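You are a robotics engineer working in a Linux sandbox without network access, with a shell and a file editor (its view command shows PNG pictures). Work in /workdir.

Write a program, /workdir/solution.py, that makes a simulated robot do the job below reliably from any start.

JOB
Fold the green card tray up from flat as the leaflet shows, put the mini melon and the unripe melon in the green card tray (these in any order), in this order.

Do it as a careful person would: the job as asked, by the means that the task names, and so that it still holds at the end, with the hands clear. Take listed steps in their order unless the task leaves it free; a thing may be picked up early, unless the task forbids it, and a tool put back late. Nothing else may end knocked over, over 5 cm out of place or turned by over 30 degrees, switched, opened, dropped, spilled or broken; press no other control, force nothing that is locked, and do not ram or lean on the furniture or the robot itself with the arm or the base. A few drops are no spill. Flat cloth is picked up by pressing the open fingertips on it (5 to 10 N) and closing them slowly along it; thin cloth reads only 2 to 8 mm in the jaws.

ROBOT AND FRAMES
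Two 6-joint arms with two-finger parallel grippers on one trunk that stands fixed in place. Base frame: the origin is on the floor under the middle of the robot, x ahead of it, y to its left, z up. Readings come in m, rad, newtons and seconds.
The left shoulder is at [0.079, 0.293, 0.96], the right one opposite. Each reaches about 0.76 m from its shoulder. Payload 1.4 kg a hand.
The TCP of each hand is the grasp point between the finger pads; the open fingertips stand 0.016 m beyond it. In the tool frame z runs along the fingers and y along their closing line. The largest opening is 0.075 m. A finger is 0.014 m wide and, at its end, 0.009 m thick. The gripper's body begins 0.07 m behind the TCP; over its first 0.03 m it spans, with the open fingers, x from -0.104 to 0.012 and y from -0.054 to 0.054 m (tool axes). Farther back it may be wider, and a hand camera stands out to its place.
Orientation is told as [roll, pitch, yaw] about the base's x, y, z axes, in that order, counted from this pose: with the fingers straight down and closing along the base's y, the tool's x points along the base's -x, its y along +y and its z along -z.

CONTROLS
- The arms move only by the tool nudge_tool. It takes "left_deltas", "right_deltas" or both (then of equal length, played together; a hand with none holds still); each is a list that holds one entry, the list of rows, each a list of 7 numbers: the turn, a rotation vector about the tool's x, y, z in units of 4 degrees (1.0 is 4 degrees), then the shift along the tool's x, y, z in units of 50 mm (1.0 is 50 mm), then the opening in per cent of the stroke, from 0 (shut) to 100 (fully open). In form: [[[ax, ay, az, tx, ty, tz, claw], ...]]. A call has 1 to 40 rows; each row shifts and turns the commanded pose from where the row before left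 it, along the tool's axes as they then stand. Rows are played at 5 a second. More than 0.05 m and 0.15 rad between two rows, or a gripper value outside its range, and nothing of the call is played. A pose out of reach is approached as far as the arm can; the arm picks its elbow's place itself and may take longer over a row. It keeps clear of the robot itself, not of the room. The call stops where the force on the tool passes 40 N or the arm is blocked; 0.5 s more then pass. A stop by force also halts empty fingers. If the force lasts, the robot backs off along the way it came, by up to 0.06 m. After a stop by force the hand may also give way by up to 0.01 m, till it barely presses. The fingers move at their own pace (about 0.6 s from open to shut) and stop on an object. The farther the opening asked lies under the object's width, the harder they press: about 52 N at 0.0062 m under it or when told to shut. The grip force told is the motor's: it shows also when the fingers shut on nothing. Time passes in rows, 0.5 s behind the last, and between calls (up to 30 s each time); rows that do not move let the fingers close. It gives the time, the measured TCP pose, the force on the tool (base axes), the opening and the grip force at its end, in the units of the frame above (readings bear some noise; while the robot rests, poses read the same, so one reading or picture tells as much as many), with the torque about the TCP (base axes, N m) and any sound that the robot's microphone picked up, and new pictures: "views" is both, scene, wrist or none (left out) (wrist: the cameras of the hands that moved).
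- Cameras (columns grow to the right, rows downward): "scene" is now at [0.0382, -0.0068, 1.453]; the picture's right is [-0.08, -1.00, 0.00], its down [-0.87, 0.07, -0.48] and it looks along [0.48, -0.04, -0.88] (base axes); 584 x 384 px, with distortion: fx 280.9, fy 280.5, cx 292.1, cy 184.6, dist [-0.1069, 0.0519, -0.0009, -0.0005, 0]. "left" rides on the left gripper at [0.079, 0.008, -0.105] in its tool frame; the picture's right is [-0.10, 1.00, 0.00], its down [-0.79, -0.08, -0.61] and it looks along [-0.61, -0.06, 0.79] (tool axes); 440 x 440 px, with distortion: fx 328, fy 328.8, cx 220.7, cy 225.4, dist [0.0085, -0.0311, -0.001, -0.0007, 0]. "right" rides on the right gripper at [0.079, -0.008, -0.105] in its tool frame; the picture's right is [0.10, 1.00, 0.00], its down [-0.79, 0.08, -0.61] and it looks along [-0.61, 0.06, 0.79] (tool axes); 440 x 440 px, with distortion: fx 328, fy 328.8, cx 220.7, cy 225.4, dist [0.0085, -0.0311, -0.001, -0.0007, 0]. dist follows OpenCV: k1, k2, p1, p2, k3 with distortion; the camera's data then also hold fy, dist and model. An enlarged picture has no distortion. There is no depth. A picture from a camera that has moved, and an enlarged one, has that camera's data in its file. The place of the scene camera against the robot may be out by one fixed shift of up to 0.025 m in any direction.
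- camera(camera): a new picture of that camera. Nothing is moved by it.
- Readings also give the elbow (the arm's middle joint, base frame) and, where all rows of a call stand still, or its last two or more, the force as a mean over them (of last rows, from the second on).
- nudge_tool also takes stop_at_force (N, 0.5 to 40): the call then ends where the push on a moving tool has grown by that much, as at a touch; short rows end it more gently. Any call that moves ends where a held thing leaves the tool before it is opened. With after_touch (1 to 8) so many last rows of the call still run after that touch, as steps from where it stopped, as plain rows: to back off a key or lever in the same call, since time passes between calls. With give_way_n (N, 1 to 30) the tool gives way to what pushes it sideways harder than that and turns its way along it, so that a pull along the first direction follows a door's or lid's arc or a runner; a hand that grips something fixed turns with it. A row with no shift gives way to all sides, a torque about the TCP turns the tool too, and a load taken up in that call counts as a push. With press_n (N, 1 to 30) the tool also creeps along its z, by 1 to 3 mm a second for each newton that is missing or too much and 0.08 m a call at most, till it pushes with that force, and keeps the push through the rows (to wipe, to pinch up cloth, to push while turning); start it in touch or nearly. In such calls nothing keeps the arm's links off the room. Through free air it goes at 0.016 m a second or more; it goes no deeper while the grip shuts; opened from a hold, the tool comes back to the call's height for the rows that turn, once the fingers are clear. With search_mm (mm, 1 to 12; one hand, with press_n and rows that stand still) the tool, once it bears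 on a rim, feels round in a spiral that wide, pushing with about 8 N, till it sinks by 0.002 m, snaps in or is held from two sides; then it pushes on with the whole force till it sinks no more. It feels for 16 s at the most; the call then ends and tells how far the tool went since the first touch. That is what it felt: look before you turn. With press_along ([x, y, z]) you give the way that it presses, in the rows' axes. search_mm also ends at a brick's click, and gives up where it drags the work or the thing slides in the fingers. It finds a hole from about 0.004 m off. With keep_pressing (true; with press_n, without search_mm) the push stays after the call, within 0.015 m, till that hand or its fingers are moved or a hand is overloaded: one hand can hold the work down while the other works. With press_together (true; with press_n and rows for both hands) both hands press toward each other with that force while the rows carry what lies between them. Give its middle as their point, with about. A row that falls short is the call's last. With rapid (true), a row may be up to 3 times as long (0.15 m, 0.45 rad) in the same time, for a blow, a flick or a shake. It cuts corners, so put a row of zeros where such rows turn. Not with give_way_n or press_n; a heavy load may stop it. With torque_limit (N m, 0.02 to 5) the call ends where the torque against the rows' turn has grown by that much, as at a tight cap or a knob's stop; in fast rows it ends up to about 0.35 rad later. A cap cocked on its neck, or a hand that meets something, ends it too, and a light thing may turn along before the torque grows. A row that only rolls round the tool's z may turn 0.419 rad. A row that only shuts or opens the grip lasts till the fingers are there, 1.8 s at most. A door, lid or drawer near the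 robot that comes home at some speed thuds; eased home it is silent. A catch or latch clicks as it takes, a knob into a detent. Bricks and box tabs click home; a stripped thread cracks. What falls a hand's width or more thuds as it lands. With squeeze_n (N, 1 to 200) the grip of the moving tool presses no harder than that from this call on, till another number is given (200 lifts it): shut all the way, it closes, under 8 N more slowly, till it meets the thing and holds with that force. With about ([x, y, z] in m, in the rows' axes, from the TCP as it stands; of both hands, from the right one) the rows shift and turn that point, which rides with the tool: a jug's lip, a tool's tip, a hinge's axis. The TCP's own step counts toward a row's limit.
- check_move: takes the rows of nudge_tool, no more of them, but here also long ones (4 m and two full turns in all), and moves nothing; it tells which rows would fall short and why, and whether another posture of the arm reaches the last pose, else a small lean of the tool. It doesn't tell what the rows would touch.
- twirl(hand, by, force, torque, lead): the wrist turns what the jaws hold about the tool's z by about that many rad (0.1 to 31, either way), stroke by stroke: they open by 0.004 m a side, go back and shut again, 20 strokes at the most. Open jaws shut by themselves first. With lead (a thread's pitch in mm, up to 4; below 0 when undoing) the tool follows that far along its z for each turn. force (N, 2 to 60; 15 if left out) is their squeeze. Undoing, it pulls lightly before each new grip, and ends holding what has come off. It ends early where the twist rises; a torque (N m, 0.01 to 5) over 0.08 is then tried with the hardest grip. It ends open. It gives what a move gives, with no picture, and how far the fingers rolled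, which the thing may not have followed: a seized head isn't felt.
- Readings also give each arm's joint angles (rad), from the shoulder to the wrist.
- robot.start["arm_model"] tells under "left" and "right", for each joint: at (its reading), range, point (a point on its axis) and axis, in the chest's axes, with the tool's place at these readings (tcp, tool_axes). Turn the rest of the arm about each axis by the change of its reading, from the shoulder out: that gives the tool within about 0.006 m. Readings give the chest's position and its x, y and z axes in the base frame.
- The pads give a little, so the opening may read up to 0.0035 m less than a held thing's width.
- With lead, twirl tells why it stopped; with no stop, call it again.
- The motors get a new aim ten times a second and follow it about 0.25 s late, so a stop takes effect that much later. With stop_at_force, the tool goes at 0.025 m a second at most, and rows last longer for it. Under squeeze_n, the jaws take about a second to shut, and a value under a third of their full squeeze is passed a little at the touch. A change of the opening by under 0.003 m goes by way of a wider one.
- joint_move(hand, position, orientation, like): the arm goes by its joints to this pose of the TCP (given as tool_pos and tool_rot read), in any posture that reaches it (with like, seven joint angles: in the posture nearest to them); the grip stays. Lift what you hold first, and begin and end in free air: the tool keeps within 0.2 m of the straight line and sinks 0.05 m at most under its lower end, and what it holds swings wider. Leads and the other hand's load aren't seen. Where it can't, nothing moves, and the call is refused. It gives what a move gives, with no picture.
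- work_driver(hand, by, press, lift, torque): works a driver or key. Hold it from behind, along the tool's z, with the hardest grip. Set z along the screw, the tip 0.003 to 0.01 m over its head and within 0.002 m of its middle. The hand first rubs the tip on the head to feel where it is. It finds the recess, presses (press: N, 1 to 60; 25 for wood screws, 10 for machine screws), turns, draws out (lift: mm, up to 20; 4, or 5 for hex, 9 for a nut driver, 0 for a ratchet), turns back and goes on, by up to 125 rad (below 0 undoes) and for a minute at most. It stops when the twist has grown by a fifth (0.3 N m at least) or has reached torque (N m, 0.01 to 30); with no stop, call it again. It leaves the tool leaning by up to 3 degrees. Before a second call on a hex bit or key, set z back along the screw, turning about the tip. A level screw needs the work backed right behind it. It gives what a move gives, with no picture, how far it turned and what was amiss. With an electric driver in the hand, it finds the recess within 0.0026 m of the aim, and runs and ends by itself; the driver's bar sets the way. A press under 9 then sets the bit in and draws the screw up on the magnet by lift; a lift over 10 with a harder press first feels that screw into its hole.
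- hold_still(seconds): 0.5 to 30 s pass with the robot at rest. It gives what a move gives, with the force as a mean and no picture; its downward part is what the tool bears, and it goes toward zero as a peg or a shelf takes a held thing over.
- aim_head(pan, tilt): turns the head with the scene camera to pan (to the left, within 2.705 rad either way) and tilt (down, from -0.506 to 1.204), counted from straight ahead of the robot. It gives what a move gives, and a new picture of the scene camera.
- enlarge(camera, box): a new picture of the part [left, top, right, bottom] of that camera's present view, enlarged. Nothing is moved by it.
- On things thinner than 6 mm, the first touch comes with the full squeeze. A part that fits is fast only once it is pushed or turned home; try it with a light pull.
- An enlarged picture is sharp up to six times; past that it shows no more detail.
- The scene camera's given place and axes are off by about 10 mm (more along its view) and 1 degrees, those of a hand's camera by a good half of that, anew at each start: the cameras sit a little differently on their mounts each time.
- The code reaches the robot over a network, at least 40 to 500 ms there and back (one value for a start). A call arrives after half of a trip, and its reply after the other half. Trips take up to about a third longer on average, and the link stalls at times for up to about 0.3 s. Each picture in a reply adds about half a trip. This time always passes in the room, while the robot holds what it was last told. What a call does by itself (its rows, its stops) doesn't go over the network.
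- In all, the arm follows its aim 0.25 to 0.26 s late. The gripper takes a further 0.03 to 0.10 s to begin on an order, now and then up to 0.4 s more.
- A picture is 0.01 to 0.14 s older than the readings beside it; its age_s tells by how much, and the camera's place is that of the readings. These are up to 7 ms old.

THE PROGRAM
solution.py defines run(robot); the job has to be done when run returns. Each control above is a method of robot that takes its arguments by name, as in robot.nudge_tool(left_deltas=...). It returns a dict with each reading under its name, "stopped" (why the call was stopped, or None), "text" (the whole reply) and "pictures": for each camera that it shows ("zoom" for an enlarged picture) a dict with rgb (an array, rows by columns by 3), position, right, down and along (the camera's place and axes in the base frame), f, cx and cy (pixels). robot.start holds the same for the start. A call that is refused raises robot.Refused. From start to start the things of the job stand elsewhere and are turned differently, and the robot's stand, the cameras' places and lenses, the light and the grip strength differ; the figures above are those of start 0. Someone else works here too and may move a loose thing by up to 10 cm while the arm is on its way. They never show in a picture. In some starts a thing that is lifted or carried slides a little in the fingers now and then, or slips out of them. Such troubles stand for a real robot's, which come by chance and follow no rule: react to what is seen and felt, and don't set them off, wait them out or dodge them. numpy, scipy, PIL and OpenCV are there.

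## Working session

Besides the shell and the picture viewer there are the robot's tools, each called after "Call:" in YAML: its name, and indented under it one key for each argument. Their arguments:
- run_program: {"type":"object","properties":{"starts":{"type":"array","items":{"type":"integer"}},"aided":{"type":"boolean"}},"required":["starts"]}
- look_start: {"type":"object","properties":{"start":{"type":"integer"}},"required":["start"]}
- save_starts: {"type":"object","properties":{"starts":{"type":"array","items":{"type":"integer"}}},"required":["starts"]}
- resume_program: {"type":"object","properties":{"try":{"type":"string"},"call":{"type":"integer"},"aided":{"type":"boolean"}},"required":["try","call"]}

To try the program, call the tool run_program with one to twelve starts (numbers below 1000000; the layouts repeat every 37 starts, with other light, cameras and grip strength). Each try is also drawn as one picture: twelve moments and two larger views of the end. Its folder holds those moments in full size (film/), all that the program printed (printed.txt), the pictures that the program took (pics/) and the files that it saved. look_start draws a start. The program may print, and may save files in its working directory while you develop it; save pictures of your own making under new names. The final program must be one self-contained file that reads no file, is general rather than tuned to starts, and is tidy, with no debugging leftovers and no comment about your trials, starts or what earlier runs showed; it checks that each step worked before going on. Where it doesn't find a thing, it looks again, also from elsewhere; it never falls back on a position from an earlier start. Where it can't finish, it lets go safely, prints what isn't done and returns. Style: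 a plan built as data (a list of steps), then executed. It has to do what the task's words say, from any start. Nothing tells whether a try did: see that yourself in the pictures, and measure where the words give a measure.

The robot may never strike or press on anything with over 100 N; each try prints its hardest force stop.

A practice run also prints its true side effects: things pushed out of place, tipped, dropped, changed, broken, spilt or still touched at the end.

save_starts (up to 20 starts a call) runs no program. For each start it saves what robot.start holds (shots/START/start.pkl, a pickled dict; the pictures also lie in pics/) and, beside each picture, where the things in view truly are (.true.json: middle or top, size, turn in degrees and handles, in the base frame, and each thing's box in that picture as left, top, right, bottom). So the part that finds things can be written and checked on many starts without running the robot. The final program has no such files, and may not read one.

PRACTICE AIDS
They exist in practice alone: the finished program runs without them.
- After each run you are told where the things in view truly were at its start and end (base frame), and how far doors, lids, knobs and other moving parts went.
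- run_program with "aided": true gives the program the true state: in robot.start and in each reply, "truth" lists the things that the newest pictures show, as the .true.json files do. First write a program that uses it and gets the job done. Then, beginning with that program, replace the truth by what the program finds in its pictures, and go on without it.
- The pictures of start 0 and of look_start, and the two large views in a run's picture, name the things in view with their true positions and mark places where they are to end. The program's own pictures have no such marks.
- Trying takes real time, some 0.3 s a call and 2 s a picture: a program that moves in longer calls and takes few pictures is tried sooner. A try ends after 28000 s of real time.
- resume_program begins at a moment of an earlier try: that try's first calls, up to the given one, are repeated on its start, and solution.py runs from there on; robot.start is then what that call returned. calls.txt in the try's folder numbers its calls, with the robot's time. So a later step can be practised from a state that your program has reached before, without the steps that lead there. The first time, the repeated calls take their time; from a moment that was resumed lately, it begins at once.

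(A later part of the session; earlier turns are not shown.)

```bash
cd /workdir && sed -n 260,490p src/d_plan.py
```

```text
    and the inner one draws the free edge down by friction."""
    outward, hinge = tray.way(end, 0), tray.at(end * HALF_LENGTH, 0)
    first_outer, first_inner = tray.angles["outer", end], tray.angles["inner", end]

    def extent(outer, inner):
        """How far outward the top of the outer wall and the free edge are, and how high that edge."""
        start, rising, _, _ = tray.folded({("outer", end): outer, ("inner", end): inner}).panels()["inner", end]
        edge = start + rising * INNER - hinge
        return OUTER * np.cos(outer) + CARD / 2, edge @ outward - CARD / 2, edge[2]

    def jaws(outside, inside, height):
        return Grip(hinge + outward * (outside + inside) / 2 + UP * (height + FINGERTIP[2]), opening=outside - inside)

    top, edge, _ = extent(first_outer, first_inner)
    opening, edge_height = min(top - edge + 0.028, FULL_OPENING), extent(np.pi / 2, first_inner)[2]
    heights = [np.clip(edge_height - 0.013, 0.024, OUTER * np.sin(outer) - 0.009) for outer in (first_outer, np.pi / 2)]
    path = [jaws((top + edge + opening) / 2, (top + edge - opening) / 2, heights[0])]
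    for outer, height in np.linspace((first_outer, heights[0]), (np.radians(92), heights[1]), 6)[1:]:
        top, edge, _ = extent(outer, first_inner)
        path.append(jaws(top, max(top - opening, edge - 0.01), height))
    for inner in np.arange(first_inner, np.radians(ROLLED - 8), 0.09):
        top, edge, height = extent(np.pi / 2, inner)
        path += [jaws(top, edge + 0.005, max(height - edge_height + heights[1], 0.012))] * (1 + 2 * (inner == first_inner))
    return path + [jaws(CARD / 2, -0.028, 0.024)] * 2


def flap_roll(tray, end):
    afresh = tray.degrees("inner", end) < ROLLED_BEFORE
    return Stroke((roll_path if afresh else straddle_path)(tray, end), tray.way(end, 0), NO_SHIFT,
                  [(0, 0), (-0.08, 0.6), (0.08, 0.6), (0.16, 1.6)], both_ways((0, 0), (0.17, 0.1), (0.34, 0.5)),
                  [(90, 0), (270, 0)], [tray.folded({("outer", end): np.pi / 2, ("inner", end): np.pi})],
                  (("outer", end), ("strip", end), ("inner", end), ("ear", end, -1), ("ear", end, 1)))


def outward_from(arm, point):
    return unit((point - ARM_BASE[arm]) * [1, 1, 0])


def melon_grasp(melon, arm, short, back):
    """The jaws close across a melon. As far as the reach requires, the hand leans, stops short, and grips back toward the near end."""
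    axis, outward = heading(melon.yaw), outward_from(arm, melon.centre)
    point = melon.centre + UP * 0.002 - axis * np.sign(axis @ outward) * back
    path = [Grasp(point, opening=opening, offset=(0, 0, short + more), axis=axis)
            for more, opening in (*((more, FULL_OPENING) for more in (0.1, 0.055, 0.028, 0)), (0, 0))]
    return Stroke(path, outward, [(np.zeros(3), (short / 0.011) ** 2 + (back / 0.016) ** 2)],
                  [(-np.tan(tilt), tilt ** 2) for tilt in np.radians([0, 12, 22, 30, 36, 41, 45, 48, 51, 54, 57, 60])],
                  both_ways((0, 0), (0.25, 0.1), (0.5, 0.4)), [(roll, 0) for roll in range(0, 360, 12)], [],
                  toll=lambda R: (R[..., 1] @ axis / 0.4) ** 2 + (R[..., 2, 1] / 0.6) ** 2, slack=0.0005)


def melon_roll(melon, arm, way, over):
    """The shut fingers reach so far over a melon, press lightly and roll it this way; they stop before the tips are past its top."""
    outward = outward_from(arm, melon.centre)
    lengthwise = abs(outward @ way)
    start = melon.centre + UP * MELON_WIDE + outward * over - way * (0.027 - 0.021 * lengthwise)
    end = start + way * (0.058 + (2 * over - 0.03) * lengthwise)
    path = [Waypoint(start + UP * 0.018), Waypoint(start), *(Waypoint(point, force=-UP * ROLL_FORCE) for point in (start, start, end, end))]
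    return Stroke(path, outward, [(np.zeros(3), 100 * (0.02 - over))], [(-np.tan(tilt), abs(tilt - 1.1)) for tilt in np.radians(np.arange(48, 77, 4))],
                  both_ways((0, 0), (0.5, 0.2)), [(roll, 0) for roll in (70, 90, 110, 250, 270, 290)], [], slack=0.002)


def melon_lay(tray, held, spin, others):
    """A held melon is laid about level and turned by spin, clear of the walls and the others, and best near an end."""
    melon = Melon(tray.at(0, 0, CARD + MELON_WIDE + 0.003), tray.yaw + spin)
    path = [Grip(melon.centre, opening=held.width + 0.014, offset=held.offset + [0, 0, more]) for more in (0.05, 0)]
    spots = []
    for u, v in product(np.linspace(-0.075, 0.075, 9), (-0.02, 0, 0.02)):
        balls = melon.shifted(tray.way(u, v)).balls()
        room = np.min([tray.room_for(balls, ["floor"]), *(other.room_for(balls) for other in others)])
        spots.append((tray.way(u, v), 100 * max(0.018 - room, 0) + 20 * (room < 0.003) + 25 * max(0.055 - abs(u), 0) * (not others)))
    leans = [(-np.tan(held.pitch + tilt), toll) for tilt, toll in both_ways((0, 0), (0.2, 0.2), (0.4, 0.7), (0.6, 1.5), (0.85, 2.8)) if abs(held.pitch + tilt) < 1.2]
    return Stroke(path, heading(melon.yaw), spots, leans, both_ways((0, 0), (0.2, 0.3)), [(0, 0)], [tray], margin=0.008, slack=0.008)


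@dataclass
class Held:
    """A melon in the jaws: where its middle is in the tool's axes, and the pitch of its long axis from the tool's x toward z."""
    name: str
    arm: str
    width: float
    offset: np.ndarray
    pitch: float


@dataclass
class Leaflet:
    """The leaflet, leaning back from the middle of its foot."""
    foot: np.ndarray
    back: np.ndarray

    def room_for(self, balls):
        d = balls[..., :3] - self.foot
        behind, beside, height = d @ self.back, np.abs(d @ np.cross(UP, self.back)) - 0.21, d[..., 2]
        before = np.maximum.reduce([height * 0.588 - behind * 0.809, height - 0.265, behind - 0.2, -behind])
        return np.where(np.minimum(before, beside) > 0, np.hypot(before, beside), np.maximum(before, beside)) - balls[..., 3]


@dataclass
class Melon:
    """A melon's middle, and the direction of its long axis."""
    centre: np.ndarray
    yaw: float

    def balls(self, count=3):
        along = np.linspace(-1, 1, count)
        radii = MELON_WIDE - 0.0015 * along ** 2
        return np.column_stack([self.centre + each(along * (MELON_LONG - radii[0])) * heading(self.yaw), radii])

    def shifted(self, by):
        return replace(self, centre=self.centre + by)

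    def beyond_reach(self):
        """How much too far it is for a sure grip; one that points at the arm may be farther."""
        return min(length((self.centre - ARM_BASE[arm])[:2]) - 0.675 - 0.045 * (outward_from(arm, self.centre) @ heading(self.yaw)) ** 2 for arm in ARMS)

    def room_for(self, balls):
        return np.min([length(balls[..., :3] - own[:3]) - own[3] for own in self.balls()], 0) - balls[..., 3]


class Rest(Place):
    """The loose plate on which the melons lie, each between two low rails."""

    @classmethod
    def under(cls, first, second):
        middle, apart = (first.centre + second.centre) / 2, first.centre - second.centre
        return cls(*middle[:2], np.arctan2(apart[1], apart[0])) if length(apart) < 0.13 else None

    def room_for(self, balls):
        return (np.abs(self.local(balls[..., :3])) - [REST_LONG, REST_WIDE, REST_TOP]).max(-1) - balls[..., 3]

    def bears(self, melon):
        return (np.abs(self.local(melon.centre)[:2]) < [REST_LONG, REST_WIDE]).all()


@dataclass
class Ground:
    """What a melon lies on, for fingertips that may just graze it."""
    height: float

    def room_for(self, balls):
        return 2 * (balls[..., 2] - balls[..., 3] - self.height)


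def room_by_plate(points):
    return length(points - np.clip(points, *SHOULDER_PLATE))


def catches(tray):
    """Whether raised card is so near the robot that it may catch under its shoulder plate."""
    return room_by_plate(tray.corners()).min() < 0.018


def room_in_scene(balls, obstacles):
    """The least gap of an arm to the table, the robot's shoulder plate and the things that stand about."""
    body, hand = balls[..., FINGERS_END:, :], balls[..., :HAND_END + 6, :]
    plate = room_by_plate(hand[..., :3]) - hand[..., 3] - 0.015
    gaps = [body[..., 2] - body[..., 3] - TABLE, plate, *(thing.room_for(balls) for thing in obstacles)]
    return np.min([gap.min(-1) for gap in gaps], 0)


class Postures:
    """All the ways in which an arm can do a stroke, the cheapest first; tight spots add to the cost."""

    def __init__(self, arm, stroke, obstacles):
        R, shift, cost = stroke.options()
        self.arm, self.path = arm, stroke.path
        self.keys = [self.path[i] for i in np.unique(np.linspace(0, len(self.path) - 1, 5).round().astype(int))]
        poses = [key.pose(R).shifted(shift) for key in self.keys]
        q = np.stack([joints_for(arm, pose) for pose in poses], 1)
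        aims = np.stack([pushing_joints(arm, pose, key.force) for pose, key in zip(poses, self.keys)], 1)
        above = np.stack([joints_for(arm, poses[i].shifted(UP * up - self.keys[i].lead * 0.015)) for i, up in ((-1, 0.04), (0, 0.04), (0, 0.085))], 1)
        above[:, 2] = np.where(np.isnan(above[:, 2]).any(1)[:, None], above[:, 1], above[:, 2])
        room = joint_room(np.hstack([q, aims, above[:, :2]])).min(1)
        openings = np.stack([pose.opening for pose in poses + poses[:1] * 2], 1)
        R, shift, cost, q, aims, openings, room = (values[room > 0.03] for values in (R, shift, cost, q, np.hstack([aims, above[:, 1:]]), openings, room))
        balls = arm_balls(arm, q, openings[:, :-2])
        clear = room_in_scene(balls, obstacles).min(1)
        card = np.ones(len(cost))
        for tray in stroke.trays:
            card = np.minimum(card, tray.room_for(balls[..., :HAND_END, :], ("floor", *stroke.touches)).min((1, 2)))
        cost += 4 * np.maximum(0.25 - room, 0) + 50 * np.maximum(0.03 - clear, 0) + 100 * np.maximum(stroke.margin - card, 0)
        cost += np.interp(spare_reach(q).min(1) / stroke.slack, [0.15, 0.6, 1.3], [3, 0.8, 0])
        order = [i for i in np.argsort(cost) if clear[i] > 0.008 and card[i] > stroke.margin - 0.006]
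        self.R, self.shift, self.cost = R[order], shift[order], cost[order]
        self.balls = arm_balls(arm, aims[order], openings[order])

    def __len__(self):
        return len(self.cost)

    def __getitem__(self, i):
        return Posture(self.arm, self.R[i], self.shift[i], self.path)

    def best_beside(self, spots, balls, costs, gap=ARM_GAP):
        """The best of these postures beside any of some arms that hold the tray at spots, as (cost, hold, posture).
        Twisting the tray about the spot costs, and so does crowding: the two balls that come nearest in the best pair
        so far are tried on all pairs, till the best one has no nearer balls."""
        twist = np.max([np.abs(np.cross(key.point + self.shift - spots[:, None], key.force)[..., 2]) for key in self.keys], 0)
        costs, own = each(costs) + self.cost + 3 * twist ** 2, self.balls.reshape(len(self), -1, 4)
        spare = np.full(costs.shape, 0.014)
        while (spare > 0).any():
            totals = np.where(spare > 0, costs + 30 * (0.014 - spare), np.inf)
            hold, posture = np.unravel_index(totals.argmin(), totals.shape)
            gaps = ball_gaps(balls[hold], own[posture]) - gap
            if gaps.min() > spare[hold, posture] - 1e-4:
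                return totals[hold, posture], hold, posture
            theirs, ours = np.unravel_index(gaps.argmin(), gaps.shape)
            spare = np.minimum(spare, ball_gaps(balls[:, theirs], own[:, ours]) - gap)
        return np.inf, None, None


def plan_hold(holding, stroke, obstacles):
    """The cost of the best way for one arm to hold the tray while the other does a stroke, and that hold."""
    best = np.inf, None
    for arm in ARMS:
        if (postures := Postures(arm, stroke, obstacles)) and postures.cost[0] < best[0] and (holds := Postures(OTHER[arm], holding, obstacles)):
            cost, index, _ = postures.best_beside(holds.path[0].point + holds.shift, holds.balls[:, 0], holds.cost)
            if cost < best[0]:
                best = cost, holds[index]
    return best


def plan_alone(choices, obstacles):
    """The cost of the best of some (arm, stroke) choices, for an arm that works alone, and its posture."""
    options = [postures for arm, stroke in choices if (postures := Postures(arm, stroke, obstacles))]
    return min(((postures.cost[0], postures[0]) for postures in options), key=lambda option: option[0], default=(np.inf, None))
```

```bash
cd /workdir && sed -n 1,300p src/f_steps.py
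```

```text
# ------------------------------------------------------------------ doing the steps

DRAG_FORCE, FOLD_FORCES, RIM_FORCE = 10, (16, 24), 18
LIGHT_SQUEEZE, MELON_SQUEEZE, FULL_SQUEEZE = 14, 22, 200
TAB_SQUEEZES = [(FULL_SQUEEZE, 14, 14), (24, 12, 16), (FULL_SQUEEZE, 8, 14), (FULL_SQUEEZE, 16, 12), (34, 10, 16)]  # a pinch, then two slides
GRASP_DEPTHS = [(0, 0), (0.005, 0), (0.01, 0), (0.004, 0.008), (0.008, 0.008), (0.004, 0.015), (0.008, 0.015), (0.008, 0.022)]
CREASE_SECONDS, LOOKOUT, LAY_REACH = 8, 0.15, 0.535
ALL_WAYS = unit(np.array([way for way in product((-1, 0, 1), (-1, 0, 1), (0, 1)) if any(way)]))
PARKED = {arm: np.array([swing, -0.05, 1.45, 1.4, np.pi / 2, 0.0]) for arm, swing in zip(ARMS, (-0.4, 0.05))}


class Moved(StepFailed):
    """A thing is no longer where the stroke was planned for."""


def parked(arm, swing=None):
    """A pose high up and out of the way. The right arm stays in front of its shoulder: the table may end at a wall there."""
    return chain(arm, PARKED[arm] if swing is None else np.array([swing, *PARKED[arm][1:]]), FULL_OPENING)[0]


class Job:
    """What is known of the table, and the actions of which the steps are made."""

    def __init__(self, robot):
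        self.rig = Rig(robot)
        self.eyes = Eyes(self.rig)
        self.tray, self.leaflet, self.rest, self.support, self.melons = None, None, None, None, {}
        self.holder, self.hold_force, self.held = None, 0, None
        self.clicks = Counter()

    def obstacles(self, *but):
        things = self.leaflet, self.rest, *self.melons.values()
        return [thing for thing in things if thing and not any(thing is other for other in but)]

    # ---- looking

    def sweep(self, arm, swings=(0.05, 0.4, 0.75)):
        """A hand's views of the table from high above it, and its poses for them."""
        views, poses = [], []
        for swing in swings:
            self.travel(arm, parked(arm, swing))
            views.append(self.eyes.hand(arm))
            poses.append(self.rig.pose(arm))
        self.travel(arm, parked(arm))
        return views, poses

    def park(self, arms=ARMS):
        for arm in sorted(arms, key=lambda arm: -self.rig.pose(arm).tip[2]):
            if length(self.rig.pose(arm).p - parked(arm).p) > 0.02 and not self.holds(arm):
                self.travel(arm, parked(arm))

    def survey(self):
        """Finds the tray, the leaflet, the melons and their rest."""
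        for arm in ARMS:
            self.rise(arm, 0.12)
        self.park()
        for swings in ((0.05, 0.4, 0.75), (0.2, 0.55, 0.9)):
            arms, hands = zip(*((arm, view) for arm in ARMS for view in self.eyes.learn_mount(arm, *self.sweep(arm, swings))))
            if seen := self.eyes.calibrate(arms, hands):
                break
        else:
            raise StepFailed("the flat tray is not seen")
        views = [self.eyes.scene(), *seen.views[1:]]
        self.tray, self.leaflet = seen.tray, find_leaflet(views)
        if len(self.note_melons(views)) == 2:
            self.rest = Rest.under(*self.melons.values())
        foot = [self.leaflet.foot + np.cross(UP, self.leaflet.back) * 0.2 * side for side in SIDES]
        rests = [melon.centre + heading(angle) * 0.04 for melon in self.melons.values() for angle in np.arange(8) * np.pi / 4]
        behind = [self.tray.at(end * 0.1, HALF_WIDTH + WALL + 0.04) for end in SIDES]
        self.support = cv2.convexHull(np.float32([*self.tray.corners(), *behind, *foot, *rests])[:, :2].copy())

    def inland(self, point):
        """How far a point lies within the part of the table that is known to be there: all between the things on it."""
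        return cv2.pointPolygonTest(self.support, numbers(point[:2]), True)

    def note_melons(self, views):
        """Notes each melon as the surest of these views shows it, and tells which were seen."""
        sights = sorted(((share / (0.005 + view.doubt[3] * length(melon.centre - view.position)), name, melon) for view in views
                         for name, (melon, share) in find_melons(view).items()), key=lambda sight: sight[0])
        seen = {name: melon for _, name, melon in sights}
        self.melons.update(seen)
        return set(seen)

    def find_melon(self, name):
        """Looks for a melon with the arms out of the way: by the scene camera, then by each hand."""
        self.melons.pop(name, None)
        self.park()
        if name not in self.note_melons([self.eyes.scene()]) and not any(name in self.note_melons(self.sweep(arm)[0]) for arm in ARMS):
            raise StepFailed(f"the {name} is not seen")

    def inspect(self):
        """Looks the tray over with both hands off it."""
        self.let_go()
        self.park()
        self.look(ARMS, self.tray.loose_creases())

    def look(self, arms, creases=(), search=False):
        """Brings the tray up to date; gives how far these hands truly are from where they read."""
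        seen = self.eyes.sight(self.tray, arms, creases, search)
        if seen.share < 0.4:
            raise StepFailed("the tray is not seen clearly")
        self.tray = seen.tray
        return [view.error[:3] for view in seen.views[1:]]

    def lookout(self, arm, pose):
        """The pose above this one from which the hand's camera sees the most, as far as the other arm leaves room."""
        way = raised(arm, joints_for(arm, pose), TABLE + LOOKOUT)
        clear = [*(self.room_at(arm, np.array(way), FULL_OPENING)[2:] > 0.012), False]
        return chain(arm, way[min(1 + clear.index(False), len(way) - 1)], FULL_OPENING)[0]

    def line_up(self, posture, stroke_of):
        """Looks at the tray from above a stroke, and fits the posture to where the hand sees it."""
        arm, planned = posture.arm, self.tray
        lookout = self.lookout(arm, posture.pose(0))
        if self.held:
            self.travel(arm, lookout.opened(0.0), 0.13)
        else:
            self.travel(arm, lookout)
        error, = self.look([arm])
        if self.tray.distance_to(planned) > 0.02 or np.abs(self.tray.numbers() - planned.numbers())[3:].max() > 0.25:
            raise Moved("the tray is not as it was")
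        if not self.held:
            self.rig.move(arm, [lookout.opened(float(posture.pose(0).opening))] * 2)
        return replace(posture, shift=posture.shift - error, path=stroke_of(self.tray).path)

    def look_back(self, arm, creases=(), search=False):
        """Looks at the tray from above the place where a hand has just worked."""
        self.travel(arm, self.lookout(arm, self.rig.pose(arm)).opened(self.rig.told[arm].opening))
        self.look([arm], creases, search)

    # ---- getting about

    def room_at(self, arm, q, opening):
        """An arm's least gap, at each of these joint angles, to the other arm and the things that stand about."""
        balls = arm_balls(arm, q, opening)
        return np.minimum(gap_between(balls, self.rig.balls(OTHER[arm])) - 0.022, room_in_scene(balls, self.obstacles()))

    def room_over_tray(self, arm, q, opening):
        return self.tray.room_for(arm_balls(arm, q, opening)).min(-1) - 0.01 if self.tray else np.ones(q.shape[:-1])

    def way_out(self, arm, q, opening):
        """Joint angles on the way from a tight spot into free air, each step the one that gains the most room."""
        way, best = [q], -np.inf
        while len(way) < 14:
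            options = joints_for(arm, chain(arm, way[-1])[0].shifted(0.015 * ALL_WAYS))
            options = np.vstack([options, way[-1] + 0.04 * np.eye(6)[:3], way[-1] - 0.04 * np.eye(6)[:3]])
            options = options[joint_room(options) >= min(joint_room(q), 0.03)]
            merit = sum(-np.exp(-room(arm, options, opening) / 0.01) for room in (self.room_at, self.room_over_tray))
            if not len(options) or merit.max() <= best or best > -0.003:
                break
            way.append(options[merit.argmax()])
            best = merit.max()
        return way

    def travel(self, arm, goal, least_height=0.0):
        """Brings a hand through free air to a pose, by the first of several ways that keeps clear of everything."""
        rig = self.rig
        rig.resettle(arm)
        start, best, most = rig.told[arm], None, -np.inf
        opening = max(rig.pose(arm).opening, goal.opening)
        ends = rig.joints(arm), joints_for(arm, goal)
        if joint_room(ends[1]) < -0.02:
            raise StepFailed(f"a pose is out of the {arm} arm's reach")
        enough = min(0.015, *self.room_at(arm, np.array(ends), opening) - 0.002)
        for tight, share, height in product((False, True), (0, 0.5, 1), (least_height, 0.16, 0.23, 0.3)):
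            if not share and height == least_height:
                exits = [self.way_out(arm, q, opening) if tight else [q] for q in ends]
            out, back = (way[:-1] + raised(arm, way[-1], TABLE + height) for way in exits)
            middle = (out[-1] + back[-1]) / 2
            across = [out[-1], *([middle + share * (PARKED[arm] - middle)] if share else []), back[-1]]
            way = joint_way([*out[:-1], *across, *back[-2::-1]])
            room = min(self.room_at(arm, way, opening).min(), self.room_over_tray(arm, joint_way(across), opening).min())
            if room > most:
                best, most = way, room
            if room >= enough:
                break
        if most < min(enough, 0.002):
            self.note(f"NOWAY {most:.3f} {enough:.3f} {self.room_at(arm, np.array(ends), opening)} {np.round(ends, 2).tolist()} {rig.joints(OTHER[arm]).round(2)}", arm)
            raise StepFailed(f"the {arm} arm has no clear way")
        openings = np.linspace(start.opening, goal.opening, len(best))
        rig.move(arm, [chain(arm, q, opening)[0] for q, opening in zip(best[1:-1], openings[1:])] + [goal])
        if rig.astray(arm) and length(rig.pose(arm).p - goal.p) < 0.04:
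            rig.resettle(arm)
            rig.move(arm, [goal])
        if length(rig.pose(arm).p - goal.p) > 0.015:
            raise StepFailed(f"the {arm} hand did not get where it was sent")

    def descend(self, arm, goal):
        """From a lookout, straight down to a pose."""
        way = raised(arm, joints_for(arm, goal), self.rig.told[arm].tip[2] - 0.03)
        if joint_room(way[0]) < -0.02:
            raise StepFailed(f"a pose is out of the {arm} arm's reach")
        self.rig.move(arm, [chain(arm, q, goal.opening)[0] for q in way[::-1]])
        if length(self.rig.pose(arm).p - goal.p) > 0.012:
            raise StepFailed(f"the {arm} hand did not get down to its place")

    def rise(self, arm, by):
        """Straight up, as far as the other arm leaves room."""
        pose, opening = self.rig.pose(arm), self.rig.told[arm].opening
        way = np.array(raised(arm, self.rig.joints(arm), pose.tip[2] + by))
        gaps = gap_between(arm_balls(arm, way, opening), self.rig.balls(OTHER[arm]))
        count = [*(gaps[1:] > min(gaps[0], ARM_GAP - 0.01)), False].index(False)
        self.rig.move(arm, [chain(arm, q, opening)[0] for q in way[1:count + 1]], step=0.02)

    def make_way(self, arm, poses, gap=0.1):
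        """Takes the other arm off if it is near one of these poses of a hand, or the way up from them."""
        other = OTHER[arm]
        way = np.array([q for pose in poses for q in raised(arm, joints_for(arm, pose), TABLE + LOOKOUT)])
        if gap_between(arm_balls(arm, way, FULL_OPENING), self.rig.balls(other)).min() < gap:
            self.park([other])

    def let_go(self):
        if arm := self.holder:
            self.make_way(arm, [self.rig.pose(arm)], 0.07)
            self.holder = None
            self.rise(arm, 0.09)

    def back_off(self):
        """After trouble: frees both hands, the upper one first, and takes them out of the way, but for one with a melon."""
        rig, self.holder = self.rig, None
        arms = sorted(ARMS, key=lambda arm: -rig.pose(arm).tip[2])
        for arm in arms:
            pose = rig.pose(arm)
            rig.told[arm] = pose.opened(0.0 if self.holds(arm) else min(pose.opening + 0.015 * (pose.opening > 0.001), FULL_OPENING))
            rig.unsure.add(arm)
            with suppress(StepFailed):
                rig.move(arm, [rig.told[arm]] * 2)
                self.rise(arm, TABLE + 0.12 - pose.tip[2])
        for arm in arms * 2:
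            with suppress(StepFailed):
                self.park([arm])

    # ---- a place at which the arms can work

    def effort(self, steps, tray, limit=np.inf):
        """The cost of doing the steps in turn, beginning with this tray, the first counting most; it gives up above the limit."""
        total = 0.0
        for number, step in enumerate(steps):
            stroke = step.stroke(tray)
            rising = tray.folded({crease: max(tray.angles[crease], np.radians(50)) for crease in step.result if crease[0] == "wall"})
            cost = 7 if catches(rising) else min(plan_hold(step.hold(tray, stroke.trays), stroke, self.obstacles())[0], 7)
            total += cost ** 2 / (1 + number)
            if total > limit:
                break
            tray = tray.folded({crease: np.radians(angle) for crease, angle in step.result.items()})
        return total

    def may_stand(self, goal):
        """Whether the middle of the floor lies where there is surely table, and the card keeps clear of all things on its way there."""
        if any(self.inland(goal.at(end * 0.1, side * 0.03)) < 0 for end, side in product(SIDES, SIDES)) or catches(goal):
            return False
        rim = self.tray.local(MODEL.place(MODEL.frames(self.tray), slice(None, None, 5))[0])
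        places = [self.tray.toward(goal, share) for share in np.linspace(0, 1, 6)]
        rims = np.pad([place.at(0, 0) + rim @ turn(UP * place.yaw).T for place in places], ((0, 0), (0, 0), (0, 1)))
        rooms = (thing.room_for(rims).min(1) for thing in self.obstacles())
        return all(room.min() >= min(room[0], 0.022) - 0.003 for room in rooms)

    def handles(self):
        return [side for side in SIDES if self.tray.degrees("wall", side) > 70]

    def places_around(self, spins=(0,)):
        grid = np.arange(-0.18, 0.19, 0.03)
        return [self.tray.shifted((x, y), spin) for x, y, spin in product(grid, grid, spins)]

    def better_place(self, steps):
        """If the arms cannot do the first of these steps well where the tray is, a better place for all of them."""
        tray, goal = self.tray, None
        if (first := self.effort(steps[:1], tray)) < 2.7 ** 2:
            return None
        least = self.effort(steps, tray) - 3
        handy = PLACE_FOR_ENDS if len(self.handles()) == 2 else PLACE_FOR_WALLS
        places = sorted(self.places_around(np.radians(np.arange(-70, 71, 10) if self.handles() else [0])),
                        key=lambda place: place.distance_to(handy) + 0.5 * place.distance_to(tray))
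        better = (place for place in islice(filter(self.may_stand, places), 120) if self.effort(steps[:1], place) < first - 1)
        for place in islice(better, 20):
            toll = 20 * place.distance_to(tray)
            if (effort := self.effort(steps, place, least - toll) + toll) < least:
                least, goal = effort, place
        return goal

    def make_room(self, steps):
        for _ in range(3):
            if not (goal := self.better_place(steps)):
                return
            self.drag(goal)

    def drag(self, goal):
        """Slides the tray to a place, or as far toward it as one arm can."""
        rig, handles = self.rig, self.handles()
        if self.tray.distance_to(goal) < 0.015:
            return
        self.let_go()
        for share in (1, 0.6, 0.3):
            near = self.tray.toward(goal, share)
            makers = [partial(wall_carry, goal=near, side=side) for side in handles] or [partial(floor_drag, goal=near)]
            (_, posture), maker = min(((plan_alone([(arm, maker(self.tray)) for arm in ARMS], self.obstacles()), maker) for maker in makers),
                                      key=lambda option: option[0][0])
            if posture:
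                break
        else:
```

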